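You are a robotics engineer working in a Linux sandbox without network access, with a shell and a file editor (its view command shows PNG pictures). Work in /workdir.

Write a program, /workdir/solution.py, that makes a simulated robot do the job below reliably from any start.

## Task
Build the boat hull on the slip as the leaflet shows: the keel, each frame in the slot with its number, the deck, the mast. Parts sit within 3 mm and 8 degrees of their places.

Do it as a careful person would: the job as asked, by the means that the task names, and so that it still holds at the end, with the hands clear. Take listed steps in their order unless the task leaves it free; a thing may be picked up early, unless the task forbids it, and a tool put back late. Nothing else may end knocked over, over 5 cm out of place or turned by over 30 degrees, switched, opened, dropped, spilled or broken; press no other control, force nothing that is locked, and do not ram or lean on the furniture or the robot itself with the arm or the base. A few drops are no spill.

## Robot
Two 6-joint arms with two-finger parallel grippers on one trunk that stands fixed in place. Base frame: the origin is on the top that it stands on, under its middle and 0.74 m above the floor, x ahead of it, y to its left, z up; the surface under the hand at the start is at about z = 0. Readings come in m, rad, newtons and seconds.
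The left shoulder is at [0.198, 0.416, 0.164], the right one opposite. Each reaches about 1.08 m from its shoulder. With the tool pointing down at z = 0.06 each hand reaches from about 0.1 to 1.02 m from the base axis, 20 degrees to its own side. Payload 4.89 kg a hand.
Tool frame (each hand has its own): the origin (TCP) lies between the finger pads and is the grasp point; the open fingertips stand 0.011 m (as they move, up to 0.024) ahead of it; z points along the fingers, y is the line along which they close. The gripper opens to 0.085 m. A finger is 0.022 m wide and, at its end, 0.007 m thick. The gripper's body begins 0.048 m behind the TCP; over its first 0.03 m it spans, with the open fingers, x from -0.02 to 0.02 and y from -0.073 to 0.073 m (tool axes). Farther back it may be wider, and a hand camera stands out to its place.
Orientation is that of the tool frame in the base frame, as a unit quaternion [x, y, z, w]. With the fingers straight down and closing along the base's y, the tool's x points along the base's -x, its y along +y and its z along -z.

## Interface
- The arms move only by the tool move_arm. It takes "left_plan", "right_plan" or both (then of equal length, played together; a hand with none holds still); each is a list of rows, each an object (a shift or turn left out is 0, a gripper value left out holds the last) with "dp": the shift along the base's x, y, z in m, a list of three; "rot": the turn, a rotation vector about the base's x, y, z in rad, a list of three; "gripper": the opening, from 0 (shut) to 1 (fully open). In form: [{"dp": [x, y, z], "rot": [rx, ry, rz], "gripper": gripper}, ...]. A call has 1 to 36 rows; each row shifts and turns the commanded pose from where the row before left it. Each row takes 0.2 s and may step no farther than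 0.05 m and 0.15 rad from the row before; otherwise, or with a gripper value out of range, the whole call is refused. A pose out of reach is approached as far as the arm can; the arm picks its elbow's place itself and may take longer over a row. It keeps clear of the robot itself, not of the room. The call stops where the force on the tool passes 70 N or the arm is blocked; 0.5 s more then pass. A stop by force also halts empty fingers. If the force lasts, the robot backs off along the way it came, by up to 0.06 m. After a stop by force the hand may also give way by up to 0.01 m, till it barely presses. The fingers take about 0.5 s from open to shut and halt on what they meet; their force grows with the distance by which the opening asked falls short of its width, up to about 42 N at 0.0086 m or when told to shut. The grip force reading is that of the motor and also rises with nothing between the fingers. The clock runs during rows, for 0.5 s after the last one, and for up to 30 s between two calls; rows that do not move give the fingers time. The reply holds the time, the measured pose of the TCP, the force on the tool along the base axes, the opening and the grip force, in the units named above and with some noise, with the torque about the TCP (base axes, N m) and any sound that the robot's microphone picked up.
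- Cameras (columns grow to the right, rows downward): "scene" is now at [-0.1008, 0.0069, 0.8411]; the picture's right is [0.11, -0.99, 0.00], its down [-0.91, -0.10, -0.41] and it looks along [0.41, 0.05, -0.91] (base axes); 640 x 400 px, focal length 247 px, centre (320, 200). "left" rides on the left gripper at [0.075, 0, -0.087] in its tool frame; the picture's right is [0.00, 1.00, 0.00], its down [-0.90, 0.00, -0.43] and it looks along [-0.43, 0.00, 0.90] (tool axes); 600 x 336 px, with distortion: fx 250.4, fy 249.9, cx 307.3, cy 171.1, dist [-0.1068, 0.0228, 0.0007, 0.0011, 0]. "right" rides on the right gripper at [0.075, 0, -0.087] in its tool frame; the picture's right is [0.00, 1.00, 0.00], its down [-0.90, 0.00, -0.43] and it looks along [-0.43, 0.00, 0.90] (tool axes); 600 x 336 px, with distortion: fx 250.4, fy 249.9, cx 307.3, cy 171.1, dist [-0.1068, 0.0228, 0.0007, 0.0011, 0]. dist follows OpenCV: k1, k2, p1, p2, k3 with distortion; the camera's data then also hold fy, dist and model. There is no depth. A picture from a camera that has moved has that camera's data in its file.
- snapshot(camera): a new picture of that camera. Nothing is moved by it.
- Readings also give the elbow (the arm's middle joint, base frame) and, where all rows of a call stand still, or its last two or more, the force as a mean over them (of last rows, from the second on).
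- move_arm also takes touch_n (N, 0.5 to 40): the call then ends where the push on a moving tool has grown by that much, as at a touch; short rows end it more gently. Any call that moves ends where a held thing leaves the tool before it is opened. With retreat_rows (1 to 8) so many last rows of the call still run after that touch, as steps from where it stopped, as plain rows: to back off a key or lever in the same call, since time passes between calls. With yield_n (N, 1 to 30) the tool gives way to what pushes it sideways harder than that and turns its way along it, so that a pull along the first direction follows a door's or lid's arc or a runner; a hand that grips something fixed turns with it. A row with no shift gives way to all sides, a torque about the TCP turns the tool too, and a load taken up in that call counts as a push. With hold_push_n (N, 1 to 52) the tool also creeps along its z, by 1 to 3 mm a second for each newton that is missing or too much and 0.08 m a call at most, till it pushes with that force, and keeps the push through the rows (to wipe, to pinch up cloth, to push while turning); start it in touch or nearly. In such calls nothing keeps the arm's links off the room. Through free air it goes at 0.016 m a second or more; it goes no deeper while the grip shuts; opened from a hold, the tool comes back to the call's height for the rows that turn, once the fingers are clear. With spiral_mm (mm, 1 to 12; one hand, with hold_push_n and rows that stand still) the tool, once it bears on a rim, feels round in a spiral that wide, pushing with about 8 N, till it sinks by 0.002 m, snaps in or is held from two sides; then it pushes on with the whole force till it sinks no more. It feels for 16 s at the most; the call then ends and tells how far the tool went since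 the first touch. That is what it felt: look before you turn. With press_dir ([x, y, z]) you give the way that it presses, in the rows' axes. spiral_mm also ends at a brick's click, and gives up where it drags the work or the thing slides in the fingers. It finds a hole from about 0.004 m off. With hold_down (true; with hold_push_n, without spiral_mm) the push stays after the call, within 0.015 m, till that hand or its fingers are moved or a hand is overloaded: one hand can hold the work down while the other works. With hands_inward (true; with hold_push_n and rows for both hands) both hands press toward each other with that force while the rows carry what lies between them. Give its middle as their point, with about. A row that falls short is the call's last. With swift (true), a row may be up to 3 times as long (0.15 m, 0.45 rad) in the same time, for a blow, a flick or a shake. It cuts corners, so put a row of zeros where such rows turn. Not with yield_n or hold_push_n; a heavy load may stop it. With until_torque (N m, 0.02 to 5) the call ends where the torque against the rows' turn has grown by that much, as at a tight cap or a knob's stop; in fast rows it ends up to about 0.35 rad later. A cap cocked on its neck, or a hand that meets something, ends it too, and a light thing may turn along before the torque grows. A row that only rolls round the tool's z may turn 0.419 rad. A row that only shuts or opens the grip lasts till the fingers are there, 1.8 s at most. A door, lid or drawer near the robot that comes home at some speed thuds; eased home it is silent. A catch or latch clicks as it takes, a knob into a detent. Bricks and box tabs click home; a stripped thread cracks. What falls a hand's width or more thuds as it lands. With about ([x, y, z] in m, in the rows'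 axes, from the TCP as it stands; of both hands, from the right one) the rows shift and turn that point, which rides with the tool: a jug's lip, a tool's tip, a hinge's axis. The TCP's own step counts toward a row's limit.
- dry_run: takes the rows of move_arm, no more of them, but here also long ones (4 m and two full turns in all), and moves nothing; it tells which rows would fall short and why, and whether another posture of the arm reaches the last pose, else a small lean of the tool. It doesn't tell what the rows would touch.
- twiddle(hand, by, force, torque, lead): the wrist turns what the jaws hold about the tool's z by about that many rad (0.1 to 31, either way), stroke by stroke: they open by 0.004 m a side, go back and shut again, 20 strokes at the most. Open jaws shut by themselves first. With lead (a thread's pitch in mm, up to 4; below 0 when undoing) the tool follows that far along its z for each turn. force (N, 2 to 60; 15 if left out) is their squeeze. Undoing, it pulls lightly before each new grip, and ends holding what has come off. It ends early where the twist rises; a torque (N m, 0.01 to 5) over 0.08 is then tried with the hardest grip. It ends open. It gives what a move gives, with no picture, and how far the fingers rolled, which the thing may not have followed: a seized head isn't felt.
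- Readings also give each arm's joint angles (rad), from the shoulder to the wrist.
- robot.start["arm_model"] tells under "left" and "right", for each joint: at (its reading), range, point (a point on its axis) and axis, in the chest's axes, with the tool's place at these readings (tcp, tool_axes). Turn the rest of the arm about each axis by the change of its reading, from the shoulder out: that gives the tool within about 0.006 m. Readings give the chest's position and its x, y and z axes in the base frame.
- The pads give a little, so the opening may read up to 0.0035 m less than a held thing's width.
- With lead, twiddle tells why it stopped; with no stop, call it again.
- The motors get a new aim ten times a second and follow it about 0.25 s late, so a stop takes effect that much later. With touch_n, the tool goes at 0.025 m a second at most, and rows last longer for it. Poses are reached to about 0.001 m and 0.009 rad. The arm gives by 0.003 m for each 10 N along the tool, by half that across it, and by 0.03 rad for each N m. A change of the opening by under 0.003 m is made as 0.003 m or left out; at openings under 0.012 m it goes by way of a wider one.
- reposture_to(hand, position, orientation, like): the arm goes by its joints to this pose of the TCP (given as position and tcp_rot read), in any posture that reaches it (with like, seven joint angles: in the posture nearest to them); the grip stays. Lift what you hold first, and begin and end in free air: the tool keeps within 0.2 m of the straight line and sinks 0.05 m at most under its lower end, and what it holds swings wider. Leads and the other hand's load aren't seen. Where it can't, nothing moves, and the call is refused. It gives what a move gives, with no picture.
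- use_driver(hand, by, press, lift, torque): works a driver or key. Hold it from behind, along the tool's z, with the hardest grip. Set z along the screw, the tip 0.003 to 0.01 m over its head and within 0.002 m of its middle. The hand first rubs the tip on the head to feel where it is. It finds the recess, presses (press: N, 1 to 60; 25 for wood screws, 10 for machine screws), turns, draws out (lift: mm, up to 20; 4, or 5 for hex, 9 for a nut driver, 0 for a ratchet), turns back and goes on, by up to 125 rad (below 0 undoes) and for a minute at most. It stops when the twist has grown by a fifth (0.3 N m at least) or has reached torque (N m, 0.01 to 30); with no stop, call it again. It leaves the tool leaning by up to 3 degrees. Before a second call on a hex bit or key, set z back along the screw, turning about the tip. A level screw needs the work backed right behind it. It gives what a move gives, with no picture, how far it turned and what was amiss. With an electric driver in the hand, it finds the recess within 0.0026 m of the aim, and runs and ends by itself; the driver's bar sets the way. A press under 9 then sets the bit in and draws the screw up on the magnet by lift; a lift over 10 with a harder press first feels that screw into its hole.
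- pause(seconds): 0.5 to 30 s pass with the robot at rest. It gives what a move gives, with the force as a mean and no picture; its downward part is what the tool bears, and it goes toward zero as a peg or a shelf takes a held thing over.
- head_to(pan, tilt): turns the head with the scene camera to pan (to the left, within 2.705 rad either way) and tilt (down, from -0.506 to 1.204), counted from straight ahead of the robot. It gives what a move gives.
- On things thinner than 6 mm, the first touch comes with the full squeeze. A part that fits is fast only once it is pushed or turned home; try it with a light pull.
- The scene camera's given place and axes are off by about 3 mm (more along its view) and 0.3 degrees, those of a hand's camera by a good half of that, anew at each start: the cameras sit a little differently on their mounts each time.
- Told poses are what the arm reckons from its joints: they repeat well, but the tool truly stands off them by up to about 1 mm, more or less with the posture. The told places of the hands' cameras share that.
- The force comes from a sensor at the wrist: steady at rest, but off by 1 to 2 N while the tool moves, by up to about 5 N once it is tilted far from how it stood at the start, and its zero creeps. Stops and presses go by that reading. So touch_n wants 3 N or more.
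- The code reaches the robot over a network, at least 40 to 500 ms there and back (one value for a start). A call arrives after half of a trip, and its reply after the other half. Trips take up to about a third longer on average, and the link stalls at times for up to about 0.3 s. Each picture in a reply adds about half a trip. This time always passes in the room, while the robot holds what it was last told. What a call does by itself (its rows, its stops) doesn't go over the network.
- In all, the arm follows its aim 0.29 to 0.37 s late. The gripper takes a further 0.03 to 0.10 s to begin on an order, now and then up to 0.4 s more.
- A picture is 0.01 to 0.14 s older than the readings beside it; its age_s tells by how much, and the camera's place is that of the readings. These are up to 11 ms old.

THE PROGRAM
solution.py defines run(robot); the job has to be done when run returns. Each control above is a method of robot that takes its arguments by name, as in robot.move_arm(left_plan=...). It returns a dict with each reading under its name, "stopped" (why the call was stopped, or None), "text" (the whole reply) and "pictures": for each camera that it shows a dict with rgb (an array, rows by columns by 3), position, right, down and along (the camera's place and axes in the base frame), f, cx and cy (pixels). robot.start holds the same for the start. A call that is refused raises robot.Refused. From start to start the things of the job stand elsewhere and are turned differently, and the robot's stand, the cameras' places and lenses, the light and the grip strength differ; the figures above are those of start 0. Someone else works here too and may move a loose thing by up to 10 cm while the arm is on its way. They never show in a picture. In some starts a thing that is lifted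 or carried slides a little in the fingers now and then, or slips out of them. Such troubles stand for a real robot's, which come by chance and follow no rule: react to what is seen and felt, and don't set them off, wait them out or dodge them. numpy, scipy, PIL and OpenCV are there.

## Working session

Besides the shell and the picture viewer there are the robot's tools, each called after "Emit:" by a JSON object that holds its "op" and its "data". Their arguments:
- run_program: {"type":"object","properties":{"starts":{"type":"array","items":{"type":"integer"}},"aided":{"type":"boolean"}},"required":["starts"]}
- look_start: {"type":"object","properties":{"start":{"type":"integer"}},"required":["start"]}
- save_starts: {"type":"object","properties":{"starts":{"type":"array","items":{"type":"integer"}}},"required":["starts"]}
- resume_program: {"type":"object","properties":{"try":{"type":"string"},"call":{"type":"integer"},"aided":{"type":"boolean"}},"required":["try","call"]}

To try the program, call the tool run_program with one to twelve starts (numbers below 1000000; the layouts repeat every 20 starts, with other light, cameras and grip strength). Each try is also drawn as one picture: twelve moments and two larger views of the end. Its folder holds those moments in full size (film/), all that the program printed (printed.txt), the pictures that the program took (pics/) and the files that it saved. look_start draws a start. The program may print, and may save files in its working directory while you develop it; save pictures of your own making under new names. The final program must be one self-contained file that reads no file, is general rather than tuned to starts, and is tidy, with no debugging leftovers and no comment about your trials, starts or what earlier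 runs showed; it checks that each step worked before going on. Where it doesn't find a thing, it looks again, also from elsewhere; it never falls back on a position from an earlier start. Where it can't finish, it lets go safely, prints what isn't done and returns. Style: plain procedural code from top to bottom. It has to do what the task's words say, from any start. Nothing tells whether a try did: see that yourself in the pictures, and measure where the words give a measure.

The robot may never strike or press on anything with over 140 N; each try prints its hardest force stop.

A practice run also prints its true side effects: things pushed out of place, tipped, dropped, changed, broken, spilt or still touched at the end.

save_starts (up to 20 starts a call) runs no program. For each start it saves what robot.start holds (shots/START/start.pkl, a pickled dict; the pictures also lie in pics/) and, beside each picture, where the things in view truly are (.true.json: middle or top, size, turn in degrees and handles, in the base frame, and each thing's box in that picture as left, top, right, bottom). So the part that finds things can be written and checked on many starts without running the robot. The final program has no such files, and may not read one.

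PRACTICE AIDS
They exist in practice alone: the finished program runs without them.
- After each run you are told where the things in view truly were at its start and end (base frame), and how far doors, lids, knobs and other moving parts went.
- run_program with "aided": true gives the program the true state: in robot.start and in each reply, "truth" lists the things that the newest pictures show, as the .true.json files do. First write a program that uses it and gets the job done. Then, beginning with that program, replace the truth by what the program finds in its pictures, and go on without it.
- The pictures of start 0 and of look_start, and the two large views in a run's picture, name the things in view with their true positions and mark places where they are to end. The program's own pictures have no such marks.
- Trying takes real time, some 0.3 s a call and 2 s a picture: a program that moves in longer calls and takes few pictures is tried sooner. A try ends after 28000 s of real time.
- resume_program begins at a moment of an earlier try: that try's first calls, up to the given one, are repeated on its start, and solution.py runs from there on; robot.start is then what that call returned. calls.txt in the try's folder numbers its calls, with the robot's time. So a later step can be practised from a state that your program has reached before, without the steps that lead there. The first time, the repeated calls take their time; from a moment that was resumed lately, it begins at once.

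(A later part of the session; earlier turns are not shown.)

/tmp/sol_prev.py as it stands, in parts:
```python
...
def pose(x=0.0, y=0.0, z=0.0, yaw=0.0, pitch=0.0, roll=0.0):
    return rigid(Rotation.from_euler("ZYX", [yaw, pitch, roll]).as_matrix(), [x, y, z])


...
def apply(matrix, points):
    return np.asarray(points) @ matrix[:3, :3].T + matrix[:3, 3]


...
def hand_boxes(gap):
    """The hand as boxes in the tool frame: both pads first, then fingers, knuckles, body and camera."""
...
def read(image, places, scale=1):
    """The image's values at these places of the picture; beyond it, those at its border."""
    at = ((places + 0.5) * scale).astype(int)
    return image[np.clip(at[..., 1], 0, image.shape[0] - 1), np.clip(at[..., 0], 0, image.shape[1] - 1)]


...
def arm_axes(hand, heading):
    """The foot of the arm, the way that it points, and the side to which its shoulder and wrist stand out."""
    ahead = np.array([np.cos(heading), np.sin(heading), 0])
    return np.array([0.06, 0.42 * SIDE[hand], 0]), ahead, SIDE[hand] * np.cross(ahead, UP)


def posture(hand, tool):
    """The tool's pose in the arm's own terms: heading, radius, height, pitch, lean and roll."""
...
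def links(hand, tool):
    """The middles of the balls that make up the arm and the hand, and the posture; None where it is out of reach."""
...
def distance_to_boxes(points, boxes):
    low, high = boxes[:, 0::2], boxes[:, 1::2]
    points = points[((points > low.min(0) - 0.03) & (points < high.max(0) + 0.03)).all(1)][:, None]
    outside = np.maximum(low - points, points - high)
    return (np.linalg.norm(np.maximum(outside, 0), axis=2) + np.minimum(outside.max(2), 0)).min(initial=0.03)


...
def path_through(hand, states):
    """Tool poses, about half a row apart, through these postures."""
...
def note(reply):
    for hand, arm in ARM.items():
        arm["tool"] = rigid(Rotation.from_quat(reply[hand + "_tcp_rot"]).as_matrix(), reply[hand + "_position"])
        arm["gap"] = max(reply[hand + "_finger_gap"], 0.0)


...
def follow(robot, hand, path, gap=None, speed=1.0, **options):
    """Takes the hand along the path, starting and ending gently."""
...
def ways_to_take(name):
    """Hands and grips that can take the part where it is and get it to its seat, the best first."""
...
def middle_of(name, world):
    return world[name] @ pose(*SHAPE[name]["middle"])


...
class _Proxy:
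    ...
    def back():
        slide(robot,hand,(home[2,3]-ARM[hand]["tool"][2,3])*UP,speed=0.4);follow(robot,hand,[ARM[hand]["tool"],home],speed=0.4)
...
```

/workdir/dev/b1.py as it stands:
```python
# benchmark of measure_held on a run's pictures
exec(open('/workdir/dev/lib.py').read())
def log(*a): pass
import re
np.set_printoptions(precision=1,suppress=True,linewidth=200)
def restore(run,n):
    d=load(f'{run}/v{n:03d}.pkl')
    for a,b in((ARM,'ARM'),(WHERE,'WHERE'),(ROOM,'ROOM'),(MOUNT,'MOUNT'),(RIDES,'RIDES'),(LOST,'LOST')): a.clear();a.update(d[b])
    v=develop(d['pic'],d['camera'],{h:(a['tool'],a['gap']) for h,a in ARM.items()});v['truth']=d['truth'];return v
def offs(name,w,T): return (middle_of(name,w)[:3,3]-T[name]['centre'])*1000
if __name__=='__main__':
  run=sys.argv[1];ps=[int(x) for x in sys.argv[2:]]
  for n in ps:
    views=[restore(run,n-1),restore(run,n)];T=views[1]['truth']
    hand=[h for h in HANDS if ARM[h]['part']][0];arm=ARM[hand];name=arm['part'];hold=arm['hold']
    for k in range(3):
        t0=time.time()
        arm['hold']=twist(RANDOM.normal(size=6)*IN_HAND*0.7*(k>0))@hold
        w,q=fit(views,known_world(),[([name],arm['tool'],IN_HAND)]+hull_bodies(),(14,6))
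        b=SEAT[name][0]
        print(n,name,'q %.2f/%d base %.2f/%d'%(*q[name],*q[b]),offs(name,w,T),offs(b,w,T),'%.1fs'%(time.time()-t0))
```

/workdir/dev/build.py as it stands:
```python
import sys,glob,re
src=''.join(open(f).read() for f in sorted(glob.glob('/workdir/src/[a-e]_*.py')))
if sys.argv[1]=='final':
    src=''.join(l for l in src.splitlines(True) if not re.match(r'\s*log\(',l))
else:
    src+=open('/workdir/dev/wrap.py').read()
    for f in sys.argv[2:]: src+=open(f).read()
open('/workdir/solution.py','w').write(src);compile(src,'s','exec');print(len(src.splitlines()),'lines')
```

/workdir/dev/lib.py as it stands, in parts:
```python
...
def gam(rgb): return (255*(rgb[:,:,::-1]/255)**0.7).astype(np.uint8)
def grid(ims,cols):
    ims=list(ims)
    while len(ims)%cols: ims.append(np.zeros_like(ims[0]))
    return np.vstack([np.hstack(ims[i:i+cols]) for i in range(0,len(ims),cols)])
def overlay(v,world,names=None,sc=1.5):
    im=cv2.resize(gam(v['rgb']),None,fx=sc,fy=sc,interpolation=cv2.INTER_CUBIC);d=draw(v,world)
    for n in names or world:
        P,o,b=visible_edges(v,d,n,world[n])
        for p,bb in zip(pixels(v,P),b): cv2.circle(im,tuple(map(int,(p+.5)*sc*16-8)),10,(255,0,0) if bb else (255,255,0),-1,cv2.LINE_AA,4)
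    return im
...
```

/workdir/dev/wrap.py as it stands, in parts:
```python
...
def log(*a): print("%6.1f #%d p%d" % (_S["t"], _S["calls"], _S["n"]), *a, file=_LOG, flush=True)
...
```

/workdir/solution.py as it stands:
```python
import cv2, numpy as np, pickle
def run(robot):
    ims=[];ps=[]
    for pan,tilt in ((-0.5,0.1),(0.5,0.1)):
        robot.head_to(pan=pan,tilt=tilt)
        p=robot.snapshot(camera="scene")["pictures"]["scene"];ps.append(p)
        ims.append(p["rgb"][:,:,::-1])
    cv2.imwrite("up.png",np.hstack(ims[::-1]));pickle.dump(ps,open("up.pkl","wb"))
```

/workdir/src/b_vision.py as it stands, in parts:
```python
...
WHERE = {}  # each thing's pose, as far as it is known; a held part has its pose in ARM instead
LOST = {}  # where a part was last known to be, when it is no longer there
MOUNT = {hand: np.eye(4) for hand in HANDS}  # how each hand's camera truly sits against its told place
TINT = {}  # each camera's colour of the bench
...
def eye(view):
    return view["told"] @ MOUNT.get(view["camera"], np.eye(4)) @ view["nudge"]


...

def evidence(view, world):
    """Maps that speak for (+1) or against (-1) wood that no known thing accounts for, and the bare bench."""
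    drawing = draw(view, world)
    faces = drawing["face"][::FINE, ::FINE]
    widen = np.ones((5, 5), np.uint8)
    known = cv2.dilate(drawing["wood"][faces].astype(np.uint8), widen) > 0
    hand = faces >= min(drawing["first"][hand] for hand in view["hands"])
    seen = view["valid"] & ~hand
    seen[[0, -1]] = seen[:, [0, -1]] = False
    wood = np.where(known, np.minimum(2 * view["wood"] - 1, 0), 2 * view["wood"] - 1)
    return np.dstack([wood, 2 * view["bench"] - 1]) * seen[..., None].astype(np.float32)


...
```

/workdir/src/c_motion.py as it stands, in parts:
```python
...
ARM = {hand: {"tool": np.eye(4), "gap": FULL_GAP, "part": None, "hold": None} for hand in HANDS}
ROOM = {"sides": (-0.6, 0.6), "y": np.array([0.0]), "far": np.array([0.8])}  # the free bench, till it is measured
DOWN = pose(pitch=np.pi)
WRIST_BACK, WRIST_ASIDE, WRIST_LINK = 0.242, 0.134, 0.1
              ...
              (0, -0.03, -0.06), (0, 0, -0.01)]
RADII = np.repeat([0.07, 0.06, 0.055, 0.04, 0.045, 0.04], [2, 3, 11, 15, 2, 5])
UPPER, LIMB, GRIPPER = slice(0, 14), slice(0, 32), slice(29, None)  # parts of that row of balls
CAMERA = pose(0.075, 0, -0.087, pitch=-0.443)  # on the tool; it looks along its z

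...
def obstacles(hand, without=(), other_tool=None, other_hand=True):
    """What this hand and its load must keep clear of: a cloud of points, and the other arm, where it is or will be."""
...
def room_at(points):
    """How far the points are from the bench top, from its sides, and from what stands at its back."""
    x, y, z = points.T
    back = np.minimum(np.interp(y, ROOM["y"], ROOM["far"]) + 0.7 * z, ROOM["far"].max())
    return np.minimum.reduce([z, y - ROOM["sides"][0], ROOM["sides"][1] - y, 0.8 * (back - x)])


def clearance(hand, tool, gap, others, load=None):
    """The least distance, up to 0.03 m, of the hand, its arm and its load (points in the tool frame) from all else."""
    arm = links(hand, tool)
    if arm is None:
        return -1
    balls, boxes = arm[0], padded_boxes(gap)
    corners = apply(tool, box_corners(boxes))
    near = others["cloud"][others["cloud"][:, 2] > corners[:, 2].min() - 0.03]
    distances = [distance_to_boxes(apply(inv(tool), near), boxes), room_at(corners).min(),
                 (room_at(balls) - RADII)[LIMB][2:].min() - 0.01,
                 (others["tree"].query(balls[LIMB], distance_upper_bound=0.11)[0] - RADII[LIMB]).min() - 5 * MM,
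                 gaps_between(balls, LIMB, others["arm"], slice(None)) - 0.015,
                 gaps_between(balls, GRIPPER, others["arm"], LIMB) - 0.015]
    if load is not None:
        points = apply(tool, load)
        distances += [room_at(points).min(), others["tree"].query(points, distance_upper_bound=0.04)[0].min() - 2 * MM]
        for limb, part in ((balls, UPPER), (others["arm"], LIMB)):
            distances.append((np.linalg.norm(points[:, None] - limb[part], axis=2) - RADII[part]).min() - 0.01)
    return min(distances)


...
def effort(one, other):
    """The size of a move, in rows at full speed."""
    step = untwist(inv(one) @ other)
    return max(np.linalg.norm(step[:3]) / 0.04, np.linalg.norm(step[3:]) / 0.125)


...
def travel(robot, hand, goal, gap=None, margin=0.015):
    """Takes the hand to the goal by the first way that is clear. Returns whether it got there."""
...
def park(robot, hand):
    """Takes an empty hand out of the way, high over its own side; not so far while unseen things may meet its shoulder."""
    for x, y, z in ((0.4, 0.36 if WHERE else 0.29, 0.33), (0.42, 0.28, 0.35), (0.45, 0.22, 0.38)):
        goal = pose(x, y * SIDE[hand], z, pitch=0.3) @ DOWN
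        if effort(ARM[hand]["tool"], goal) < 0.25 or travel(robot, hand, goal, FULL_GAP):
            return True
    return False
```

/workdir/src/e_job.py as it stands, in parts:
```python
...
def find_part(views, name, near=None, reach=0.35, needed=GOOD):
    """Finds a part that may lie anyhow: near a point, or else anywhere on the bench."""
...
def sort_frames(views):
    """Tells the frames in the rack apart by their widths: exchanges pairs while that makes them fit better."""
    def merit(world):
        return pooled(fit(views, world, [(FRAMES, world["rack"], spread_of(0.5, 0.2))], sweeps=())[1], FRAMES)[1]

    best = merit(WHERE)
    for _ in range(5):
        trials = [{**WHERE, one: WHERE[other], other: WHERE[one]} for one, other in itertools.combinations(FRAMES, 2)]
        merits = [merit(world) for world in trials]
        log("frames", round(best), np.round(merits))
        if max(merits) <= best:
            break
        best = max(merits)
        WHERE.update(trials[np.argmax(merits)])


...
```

View /tmp/a.png

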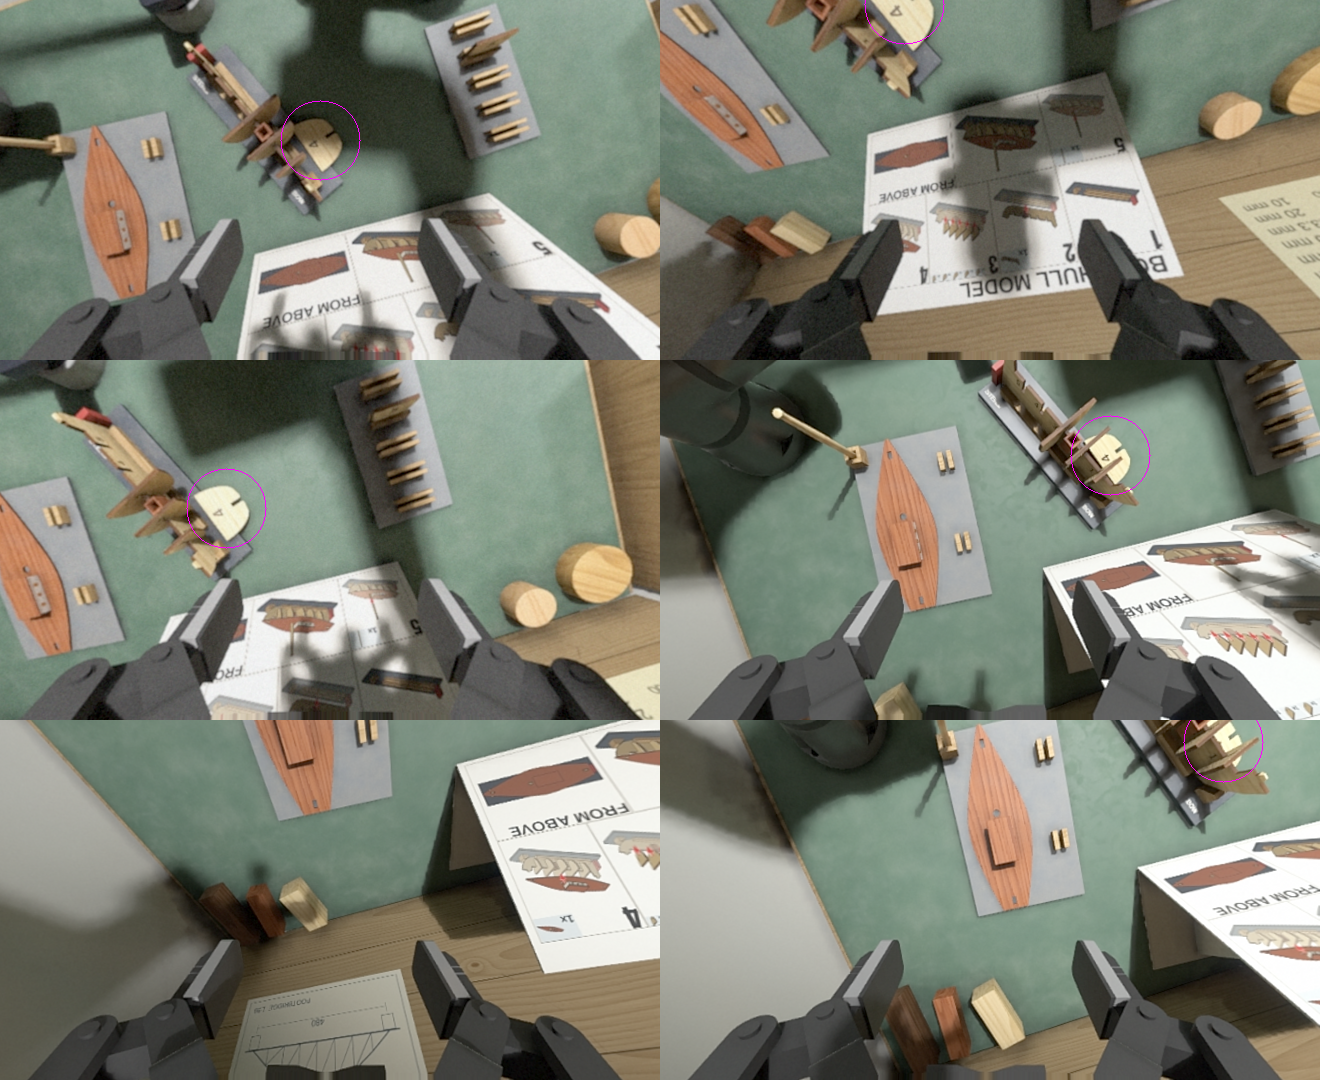

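```bash
cd /workdir && grep -n "MOVED" runs/010_start0/log.txt | head; sed -n 40,66p runs/010_start0/calls.txt | tr '\n' ';'; python3 - <<'E'
__name__='x';exec(open('/workdir/dev/b1.py').read())
np.set_printoptions(precision=3)
ims=[]
for n in range(11,17):
    v=restore('/workdir/runs/010_start0',n)
    t=ARM['right']['tool'];b,s=links('right',t)
    m=apply(WHERE['mast'],SHAPE['mast']['cloud'])
    d=np.linalg.norm(b[:,None]-m,axis=2).min(1)-RADII
    print(n,v['camera'],t[:3,3],s,'ball',d.argmin(),round(d.min(),3),'shoulder',d[:6].min().round(3),'box',round(distance_to_boxes(apply(inv(t),m),hand_boxes(0.085)*MM),3),v['truth']['mast']['centre'],v['truth']['mast']['tilt'],v['truth']['board']['centre'],middle_of('mast',WHERE)[:3,3])
    ims.append(gam(v['rgb']))
cv2.imwrite('/tmp/a.png',grid(ims,2))
E
```

```text
21:  75.6 #57 p14 MOVED mast [0.165, -0.272, 0.099] -98.0 -> [0.17, -0.27, 0.099] -98.0 4
40 55.3 s move_arm;41 55.3 s snapshot;42 55.4 s dry_run;43 58.1 s move_arm;44 58.3 s dry_run;45 61.5 s move_arm;46 61.6 s snapshot;47 61.8 s dry_run;48 65.3 s move_arm;49 65.3 s snapshot;50 65.5 s dry_run;51 68.0 s move_arm;52 68.1 s snapshot;53 68.3 s dry_run;54 73.0 s move_arm;55 73.0 s snapshot;56 73.2 s dry_run;57 75.6 s move_arm;58 96.5 s dry_run;59 99.4 s move_arm;60 99.4 s dry_run;61 99.5 s snapshot;62 100.8 s move_arm;63 103.7 s move_arm;64 104.8 s move_arm;65 106.5 s move_arm;66 106.6 s dry_run;11 right [0.203 0.011 0.182] [ 1.016  0.358  0.182 -0.354 -0.116 -0.298] ball 0 0.106 shoulder 0.106 box 0.03 [0.165, -0.272, 0.099] 0 [0.301, -0.21, 0.017] [ 0.166 -0.273  0.099]
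12 right [ 0.288 -0.003  0.182] [ 0.587  0.417  0.182 -0.016  0.367  1.508] ball 0 0.106 shoulder 0.106 box 0.03 [0.165, -0.272, 0.099] 0 [0.301, -0.21, 0.017] [ 0.166 -0.273  0.099]
13 right [ 0.352 -0.254  0.175] [-0.071  0.349  0.175  0.301  0.22   2.546] ball 4 0.031 shoulder 0.031 box 0.03 [0.165, -0.272, 0.099] 0 [0.301, -0.21, 0.017] [ 0.166 -0.273  0.099]
14 right [ 0.239 -0.234  0.175] [ 0.195  0.125  0.175 -0.37   0.058  0.146] ball 33 0.023 shoulder 0.07 box 0.03 [0.165, -0.272, 0.099] 0 [0.301, -0.21, 0.017] [ 0.166 -0.273  0.099]
15 right [ 0.279 -0.141  0.108] [ 0.52   0.33   0.108  0.005 -0.004 -0.651] ball 2 0.103 shoulder 0.103 box 0.03 [0.17, -0.27, 0.099] 4 [0.301, -0.21, 0.017] [ 0.165 -0.273  0.099]
16 left [0.23  0.046 0.125] [ 0.945  0.478  0.125  0.002  0.004 -0.585] ball 0 0.106 shoulder 0.106 box 0.03 [0.17, -0.27, 0.099] 4 [0.301, -0.21, 0.017] [ 0.166 -0.274  0.099]
```

View /tmp/a.png

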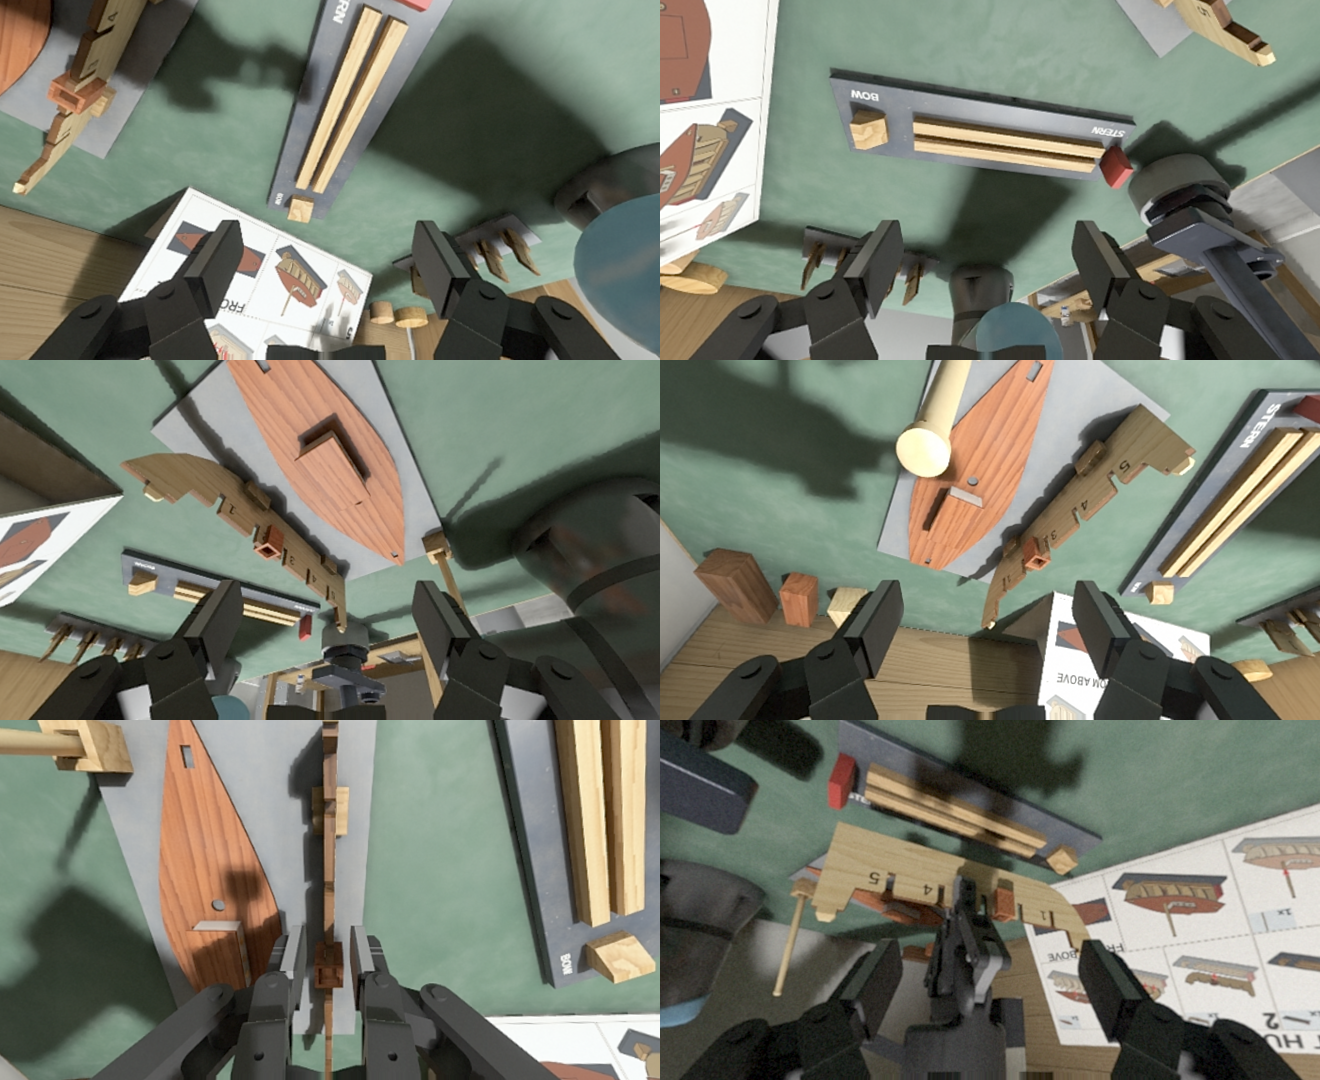

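```bash
cd /workdir && cat > dev/x2.py <<'E'

def _run(robot):
    note(robot.start)
    hand="right"
    robot.snapshot(camera="scene")
    st=posture(hand,pose(0.4,-0.3,0.33,pitch=0.3)@DOWN)
    st[0]=0.1
    follow(robot,hand,path_through(hand,[posture(hand,ARM[hand]["tool"]),st]))
    for h in np.arange(0.05,-0.32,-0.025):
        s2=st.copy();s2[0]=h
        follow(robot,hand,path_through(hand,[posture(hand,ARM[hand]["tool"]),s2]))
        r=robot.pause(seconds=0.5)
        t=_S["truth"]["mast"]
        foot,ahead,aside=arm_axes(hand,h);d=np.array([0.165,-0.272,0])-foot
        log("heading %.3f"%h,"joints",np.round(r["right_joint angles"][:3],3),"ahead %.3f aside %.3f"%(d@ahead,d@aside),t["centre"],t["tilt"])
        if t["tilt"]>2: break
    cv2.imwrite("s.png",robot.snapshot(camera="scene")["pictures"]["scene"]["rgb"][:,:,::-1])
E
python3 dev/build.py dev dev/x2.py
```

```text
1660 lines
```

Emit:
{"op": "run_program", "data": {"starts": [0], "aided": true}}

```text
start 0: the program ran to its end; ended at 24 s after 23 calls; force stops 0; side effects: none; picture: runs/013_start0/film.png
truly, at the start (base frame, m): building slip middle [0.254, 0.055, 0.025], turned 21.0 degrees; boat keel middle [0.311, -0.145, 0.051], turned -8.0 degrees; bow frame middle [0.35, 0.434, 0.038], turned -91.0 degrees; fore frame middle [0.212, 0.436, 0.038], turned -91.0 degrees; midship frame middle [0.396, 0.434, 0.038], turned -91.0 degrees; aft frame middle [0.304, 0.435, 0.038], turned -91.0 degrees; stern frame middle [0.258, 0.435, 0.038], turned -91.0 degrees; boat deck middle [0.296, -0.236, 0.021], turned 172.0 degrees; boat mast middle [0.165, -0.272, 0.099], turned -98.0 degrees; leaflet middle [0.566, 0.163, 0.133], turned -95.0 degrees; leaflet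 middle [0.519, 1.035, 0.303], turned -90.0 degrees; keel and deck board middle [0.301, -0.21, 0.017], turned -98.0 degrees
truly, at the end (base frame, m): building slip middle [0.254, 0.055, 0.025], turned 21.0 degrees; boat keel middle [0.311, -0.145, 0.051], turned -8.0 degrees; bow frame middle [0.35, 0.434, 0.038], turned -91.0 degrees; fore frame middle [0.212, 0.436, 0.038], turned -91.0 degrees; midship frame middle [0.396, 0.434, 0.038], turned -91.0 degrees; aft frame middle [0.304, 0.435, 0.038], turned -91.0 degrees; stern frame middle [0.258, 0.435, 0.038], turned -91.0 degrees; boat deck middle [0.296, -0.236, 0.021], turned 172.0 degrees; boat mast middle [0.17, -0.268, 0.099], turned -97.0 degrees; leaflet middle [0.519, 1.035, 0.303], turned -90.0 degrees; lime spindle blank middle [0.613, -0.35, 0.023], turned -169.0 degrees; keel and deck board middle [0.301, -0.21, 0.017], turned -98.0 degrees; cherry spindle blank middle [0.605, -0.435, 0.018], turned 174.0 degrees; walnut spindle blank middle [0.59, -0.51, 0.021], turned -178.0 degrees
```

```bash
cd /workdir && cat runs/013_start0/log.txt
```

```text
   5.0 #4 p1 heading 0.050 joints [ 0.051 -0.194  0.   ] ahead 0.112 aside 0.143 [0.165, -0.272, 0.099] 0
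   7.2 #6 p1 heading 0.025 joints [ 0.026 -0.187  0.   ] ahead 0.109 aside 0.145 [0.165, -0.272, 0.099] 0
   9.3 #8 p1 heading 0.000 joints [ 0.    -0.188  0.   ] ahead 0.105 aside 0.148 [0.165, -0.272, 0.099] 0
  11.4 #10 p1 heading -0.025 joints [-0.026 -0.195  0.   ] ahead 0.101 aside 0.151 [0.165, -0.272, 0.099] 0
  13.5 #12 p1 heading -0.050 joints [-0.051 -0.187  0.   ] ahead 0.097 aside 0.153 [0.165, -0.272, 0.099] 0
  15.6 #14 p1 heading -0.075 joints [-0.073 -0.188  0.   ] ahead 0.094 aside 0.155 [0.165, -0.272, 0.099] 0
  17.7 #16 p1 heading -0.100 joints [-0.099 -0.195  0.   ] ahead 0.090 aside 0.158 [0.165, -0.272, 0.099] 0
  19.8 #18 p1 heading -0.125 joints [-0.124 -0.187  0.   ] ahead 0.086 aside 0.160 [0.165, -0.272, 0.099] 0
  21.9 #20 p1 heading -0.150 joints [-0.15 -0.19  0.  ] ahead 0.082 aside 0.162 [0.165, -0.272, 0.099] 0
  23.0 #21 p1 MOVED mast [0.165, -0.272, 0.099] -98.0 -> [0.17, -0.268, 0.099] -97.0 4
  24.1 #22 p1 heading -0.175 joints [-0.176 -0.19   0.   ] ahead 0.078 aside 0.164 [0.17, -0.268, 0.099] 4
  24.1 #23 p2 END cpu 0
```

```bash
cd /workdir && python3 - <<'E'
import re
def sub(f,a,b,n=1):
    p='/workdir/src/'+f;s=open(p).read();assert s.count(a)>=1,(f,a);assert n!=1 or s.count(a)==1,(f,a,s.count(a));open(p,'w').write(s.replace(a,b))
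# room into the vision part
sub('c_motion.py','''ROOM = {"sides": (-0.6, 0.6), "y": np.array([0.0]), "far": np.array([0.8])}  # the free bench, till it is measured
''','''SHELF = 0.72  # the arms stay lower than this, under the wall shelf
''')
sub('b_vision.py','''MOUNT = {hand''','''ROOM = {"sides": (-0.65, 0.65), "y": np.array([0.0]), "far": np.array([0.8])}  # the free bench, till it is measured
MOUNT = {hand''')
sub('b_vision.py','''def evidence(view, world):
    """Maps that speak for (+1) or against (-1) wood that no known thing accounts for, and the bare bench."""
''','''def over_free_bench(view):
    """Which pixels look toward the free part of the bench."""
    rows, columns = np.indices(view["valid"].shape)
    rays = np.dstack([columns - view["centre"][0], rows - view["centre"][1], np.full(rows.shape, view["f"])])
    rays, origin = rays @ eye(view)[:3, :3].T, eye(view)[:3, 3]
    x, y, _ = np.moveaxis(origin + rays * origin[2] / np.maximum(-rays[..., 2:], 1e-6), 2, 0)
    return (x < np.interp(y, ROOM["y"], ROOM["far"]) + 0.025) & (y > ROOM["sides"][0]) & (y < ROOM["sides"][1])


def evidence(view, world):
    """Maps that speak for (+1) or against (-1) wood that no known thing accounts for, and the bare bench."""
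''')
sub('b_vision.py','''    known = cv2.dilate(drawing["wood"][faces].astype(np.uint8), widen) > 0
''','''    known = (cv2.dilate(drawing["wood"][faces].astype(np.uint8), widen) > 0) | ~over_free_bench(view)
''')
sub('c_motion.py','''RADII = np.repeat([0.07, 0.06, 0.055, 0.04, 0.045, 0.04], [2, 3, 11, 15, 2, 5])
UPPER, LIMB, GRIPPER = slice(0, 14), slice(0, 32), slice(29, None)  # parts of that row of balls''',
'''RADII = np.repeat([0.07, 0.06, 0.055, 0.04, 0.045, 0.04], [2, 3, 11, 15, 2, 5])
HOUSING = 0.082  # things that stand on the bench are kept this far from the axis of the shoulder
SHOULDER, UPPER, LIMB, GRIPPER = slice(2, 5), slice(0, 14), slice(0, 32), slice(29, None)  # parts of the row of balls''')
sub('c_motion.py','''    """How far the points are from the bench top, from its sides, and from what stands at its back."""''','''    """How far the points are from the bench top, from its sides, from what stands at its back, and from the shelf."""''')
sub('c_motion.py','''[z, y - ROOM["sides"][0], ROOM["sides"][1] - y, 0.8 * (back - x)])''','''[z, SHELF - z, y - ROOM["sides"][0], ROOM["sides"][1] - y, 0.8 * (back - x)])''')
sub('c_motion.py','''    distances = [distance_to_boxes(apply(inv(tool), near), boxes), room_at(corners).min(),
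                 (room_at(balls) - RADII)[LIMB][2:].min() - 0.01,
                 (others["tree"].query(balls[LIMB], distance_upper_bound=0.11)[0] - RADII[LIMB]).min() - 5 * MM,
''','''    to_things = others["tree"].query(balls[LIMB], distance_upper_bound=0.11)[0]
    distances = [distance_to_boxes(apply(inv(tool), near), boxes), room_at(corners).min(),
                 (room_at(balls) - RADII)[LIMB][2:].min() - 0.01,
                 (to_things - RADII[LIMB])[2:].min() - 5 * MM, 5 * (to_things[SHOULDER].min() - HOUSING),
''')
sub('c_motion.py','''    for x, y, z in ((0.4, 0.36 if WHERE else 0.29, 0.33), (0.42, 0.28, 0.35), (0.45, 0.22, 0.38)):
        goal = pose(x, y * SIDE[hand], z, pitch=0.3) @ DOWN
        if effort(ARM[hand]["tool"], goal) < 0.25 or travel(robot, hand, goal, FULL_GAP):
            return True
    return False''','''    others = obstacles(hand)
    for x, y, z in ((0.4, 0.36 if WHERE else 0.29, 0.33), (0.4, 0.3, 0.33), (0.42, 0.24, 0.35), (0.45, 0.18, 0.36)):
        goal = pose(x, y * SIDE[hand], z, pitch=0.3) @ DOWN
        if clearance(hand, goal, FULL_GAP, others) > 0.018 and (
                effort(ARM[hand]["tool"], goal) < 0.25 or travel(robot, hand, goal, FULL_GAP)):
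            return True
    return False''')
sub('e_job.py','''    for _ in range(5):
        trials''','''    for _ in range(8):
        trials''')
E
cat > dev/t4.py <<'E'
# search for a lost part on the pictures of a run: run, part, first picture, last picture
__name__='x';exec(open('/workdir/dev/b1.py').read())
run,name,a,b=sys.argv[1],sys.argv[2],int(sys.argv[3]),int(sys.argv[4])
views=[restore('/workdir/runs/'+run,n) for n in range(a,b+1)];T=views[-1]['truth']
def log(*a): print(*a)
def off(n,w,rel=0): return str(offs(n,w,T))+' tilt %.0f/%s'%(np.degrees(np.arccos(w[n][2,2])),T[n]['tilt'])
WHERE.pop(name,None)
for k in range(int(sys.argv[5]) if len(sys.argv)>5 else 1):
    t0=time.time();WHERE.pop(name,None);ok=find_part(views,name,LOST.get(name));print(ok,ok and off(name,WHERE),'%.0fs'%(time.time()-t0))
if ok: cv2.imwrite('/tmp/a.png',grid([overlay(v,WHERE,[name],1) for v in views],2))
E
python3 dev/t4.py 010_start0 "frame 4" 139 144 2; python3 dev/t4.py 010_start0 "frame 4" 145 150 1
```

```text
   candidate frame 4 [0.3 0.1 0. ] [0.95, 79.55] [-0.5 -2.1 -2.8] tilt 79/75 True
   candidate frame 4 [0.3 0.1 0. ] [0.97, 99.62] [-0.6 -1.2 -1.3] tilt 74/75 True
   candidate frame 4 [0.3 0.1 0. ] [0.84, 48.65] [ 0.1 -2.7 -6. ] tilt 95/75 True
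   candidate frame 4 [0.3 0.1 0. ] [0.61, 21.45] [ 0.7 -2.3 -3.5] tilt 98/75 True
True [-0.6 -1.2 -1.3] tilt 74/75 4s
   candidate frame 4 [0.3 0.1 0. ] [0.97, 91.29] [-0.8 -1.1 -2. ] tilt 75/75 True
   candidate frame 4 [0.3 0.1 0. ] [0.98, 98.05] [-0.6 -0.9 -1.1] tilt 74/75 True
True [-0.6 -0.9 -1.1] tilt 74/75 2s
   candidate frame 4 [0.3 0.1 0. ] [1.05, 86.29] [-0.8 -1.3 -1.8] tilt 75/75 True
   candidate frame 4 [0.3 0.1 0. ] [1.06, 87.53] [-0.5 -1.2 -0.8] tilt 74/75 True
   candidate frame 4 [0.3 0.1 0. ] [0.97, 89.74] [-0.2 -0.7  2.9] tilt 66/75 True
   candidate frame 4 [0.3 0.1 0. ] [0.59, 15.95] [5.  0.6 1.9] tilt 119/75 True
   candidate frame 4 [0.3 0.1 0. ] [0.65, 27.42] [-2.4 -1.8  2.5] tilt 109/75 True
True [-0.2 -0.7  2.9] tilt 66/75 4s
```

```bash
cd /workdir && cat > dev/t5.py <<'E'
exec(open('/workdir/dev/t4.py').read())
np.set_printoptions(precision=3)
t0=time.time();o=ways_to_take(name);print(time.time()-t0)
for hand,g in o[:8]:
    t=WHERE[name]@g['tool'];print(hand,round(g['cost'],2),g['width'],t[:3,3],t[:3,2],'in part',g['tool'][:3,3],g['tool'][:3,1],g['tool'][:3,2])
E
python3 dev/t5.py 010_start0 "frame 4" 139 144 1
```

```text
   candidate frame 4 [0.3 0.1 0. ] [0.95, 79.55] [-0.5 -2.1 -2.8] tilt 79/75 True
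   candidate frame 4 [0.3 0.1 0. ] [0.97, 99.62] [-0.6 -1.2 -1.3] tilt 74/75 True
   candidate frame 4 [0.3 0.1 0. ] [0.84, 48.65] [ 0.1 -2.7 -6. ] tilt 95/75 True
   candidate frame 4 [0.3 0.1 0. ] [0.61, 21.45] [ 0.7 -2.3 -3.5] tilt 98/75 True
True [-0.6 -1.2 -1.3] tilt 74/75 4s
takes 0 options 0
1.0907189846038818
```

```bash
cd /workdir && for k in keel deck mast frame; do grep -h -B1 "seat error $k" runs/010_*/log.txt runs/009*/log.txt | awk '/held/{m="held"} /let go/{m="letgo"} /==/{m="init"} /seat error/{if(m!="init"){$1=$2=$3="";print m,$0}}' | sort | head -40 | tr -s ' '; done
```

```text
held seat error keel [-0.1 0.3 0.4] [ 0.3 -0.5 0.5]
held seat error keel [-0.1 0.5 0.2] [-0.1 -0.2 0.1]
held seat error keel [-0.2 0.2 0.7] [-0.2 0. 0. ]
held seat error keel [-0.4 -0. 0.8] [0. 0. 0.1]
held seat error keel [-0.4 0.1 0.4] [ 0.4 -0.1 0.3]
letgo seat error keel [ 0.1 -0.2 -0.1] [ 0.2 -0.1 -0. ]
letgo seat error keel [ 0.1 -0.2 0.5] [ 0.3 -0. -0. ]
letgo seat error keel [-0.2 -0.1 1. ] [-0.3 -0. 0. ]
letgo seat error keel [-0.2 -0.5 -0.1] [ 0.3 -0. 0. ]
letgo seat error keel [-0.3 0.1 -0. ] [ 0.3 -0.1 0.1]
held seat error deck [ 0.8 -0.2 0.4] [0. 0.1 0.1]
held seat error deck [-0.1 -0.2 -0.3] [ 0.5 0.4 -0.3]
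held seat error deck [-0.1 -0.4 0.3] [ 0. -0.3 0. ]
held seat error deck [-0.1 0.3 5.7] [-0.2 0.5 -0. ]
held seat error deck [-0.3 0.7 6.1] [-0.3 0.5 0.1]
letgo seat error deck [ 0.8 -0.3 0.8] [-0.4 -0.1 -0.2]
letgo seat error deck [-0.1 -0.6 0.4] [-0.1 -0.4 0. ]
letgo seat error deck [-0.6 -0.5 -0.5] [ 0.3 0.1 -0.1]
held seat error mast [ 1.1 0.2 -0.2] [-0.1 0.5 0. ]
held seat error mast [0. 0.4 0.4] [ 0.3 -0.4 -0. ]
held seat error mast [0.4 0.9 1.4] [-0.5 0.9 -0. ]
held seat error mast [1.3 0.2 0.3] [0.3 0.6 0. ]
letgo seat error mast [ 1.9 -1.6 0.7] [ 0.7 1. -0. ]
letgo seat error mast [-0.4 0.6 0.8] [-0. -0.3 -0. ]
letgo seat error mast [-0.6 0.8 1. ] [-0.2 -0.2 0. ]
letgo seat error mast [0.6 1.4 2.2] [-1. 0.4 -0. ]
held seat error frame 1 [-0.1 0.1 -0. ] [ 0.3 -0.1 0.4]
held seat error frame 1 [-0.5 -0.2 0.4] [-0.1 0. 0.3]
held seat error frame 1 [-0.9 -0.3 0.3] [-0.5 2.7 0.2]
held seat error frame 1 [0.1 0.2 0. ] [ 0.8 -0.3 0.3]
held seat error frame 1 [1.1 0. 0.7] [ 0.2 -2.2 0.7]
held seat error frame 2 [ 0.6 0.8 18.1] [ 0.8 0.4 -0. ]
held seat error frame 2 [ 1.4 0.6 -0.6] [-0. -0.2 -0.1]
held seat error frame 2 [-0.1 0.2 -0.1] [ 0.1 -0.6 -0.2]
held seat error frame 2 [-0.3 -1. 0. ] [-0.7 -0.8 0.7]
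held seat error frame 2 [-1.2 0.5 0.2] [ 0.7 0.2 -0.2]
held seat error frame 2 [-1.3 0.2 0.1] [-0. 0.6 0.9]
held seat error frame 2 [-4.1 0. 14.6] [ 0.2 -2.6 -0.1]
held seat error frame 2 [0.3 0.7 4.9] [-0.5 2.4 0.5]
held seat error frame 2 [6.1 0. 9.6] [0.2 1. 0.2]
held seat error frame 3 [ 0.6 0.6 -0.4] [1.1 0.3 0.2]
held seat error frame 3 [-0.1 0.8 -0.5] [ 0.5 0.1 -0.1]
held seat error frame 3 [-0.4 0.7 17.8] [ 0.3 -1.3 -0.3]
held seat error frame 3 [-0.4 0.9 17.4] [ 0.5 -1.2 -0.5]
held seat error frame 3 [0. 0. 1.2] [-0.8 -0.9 -0.1]
held seat error frame 3 [0.1 0.5 0.2] [ 1.3 -0.2 -0.2]
held seat error frame 3 [0.2 0. 0.3] [-0.1 -0.3 0.5]
held seat error frame 4 [ 0.1 -0.1 0.3] [-0.4 0.2 0.2]
held seat error frame 4 [ 0.5 0.3 -0.6] [ 0.3 0.2 -0.1]
held seat error frame 4 [-0. 0.1 0.2] [-0. -0.6 -0.2]
held seat error frame 4 [0.4 0.4 0. ] [0.2 0.9 0.8]
held seat error frame 5 [ 1.4 -0.4 0.6] [ 0.2 -1.7 -1.1]
held seat error frame 5 [ 1.8 0.6 -0.6] [-0.3 -3.1 -0. ]
held seat error frame 5 [ 1.9 0.1 -0.1] [-0.2 -0.5 -0.3]
held seat error frame 5 [-0.4 -0. -0.1] [-0.1 -0.7 0.2]
letgo seat error frame 1 [ 0. 0.2 -0. ] [ 0.6 -0.1 0.5]
letgo seat error frame 1 [ 0.6 0.1 -0.2] [ 0.3 -2.2 0.4]
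letgo seat error frame 1 [-0.2 0. 0.3] [ 0.3 -0.2 0.2]
letgo seat error frame 1 [-0.3 -0.4 0.3] [-0.2 -0. 0.1]
letgo seat error frame 1 [-1. -0.6 -0.1] [-0.4 1.8 0.1]
letgo seat error frame 2 [ 0.2 0.5 -0.1] [ 0.1 -0.7 -0.5]
letgo seat error frame 2 [ 0.3 0.1 -0.3] [-0.1 0. -1.2]
letgo seat error frame 2 [-0.1 -0.6 0.2] [-0.8 -0.4 0.3]
letgo seat error frame 2 [-0.6 0.4 0.1] [ 0.3 0.3 -0.2]
letgo seat error frame 2 [0.1 0.3 0.1] [ 0.6 -0.2 -0.9]
letgo seat error frame 3 [ 0.1 -0.5 0.3] [ 0.3 -0.2 0.1]
```

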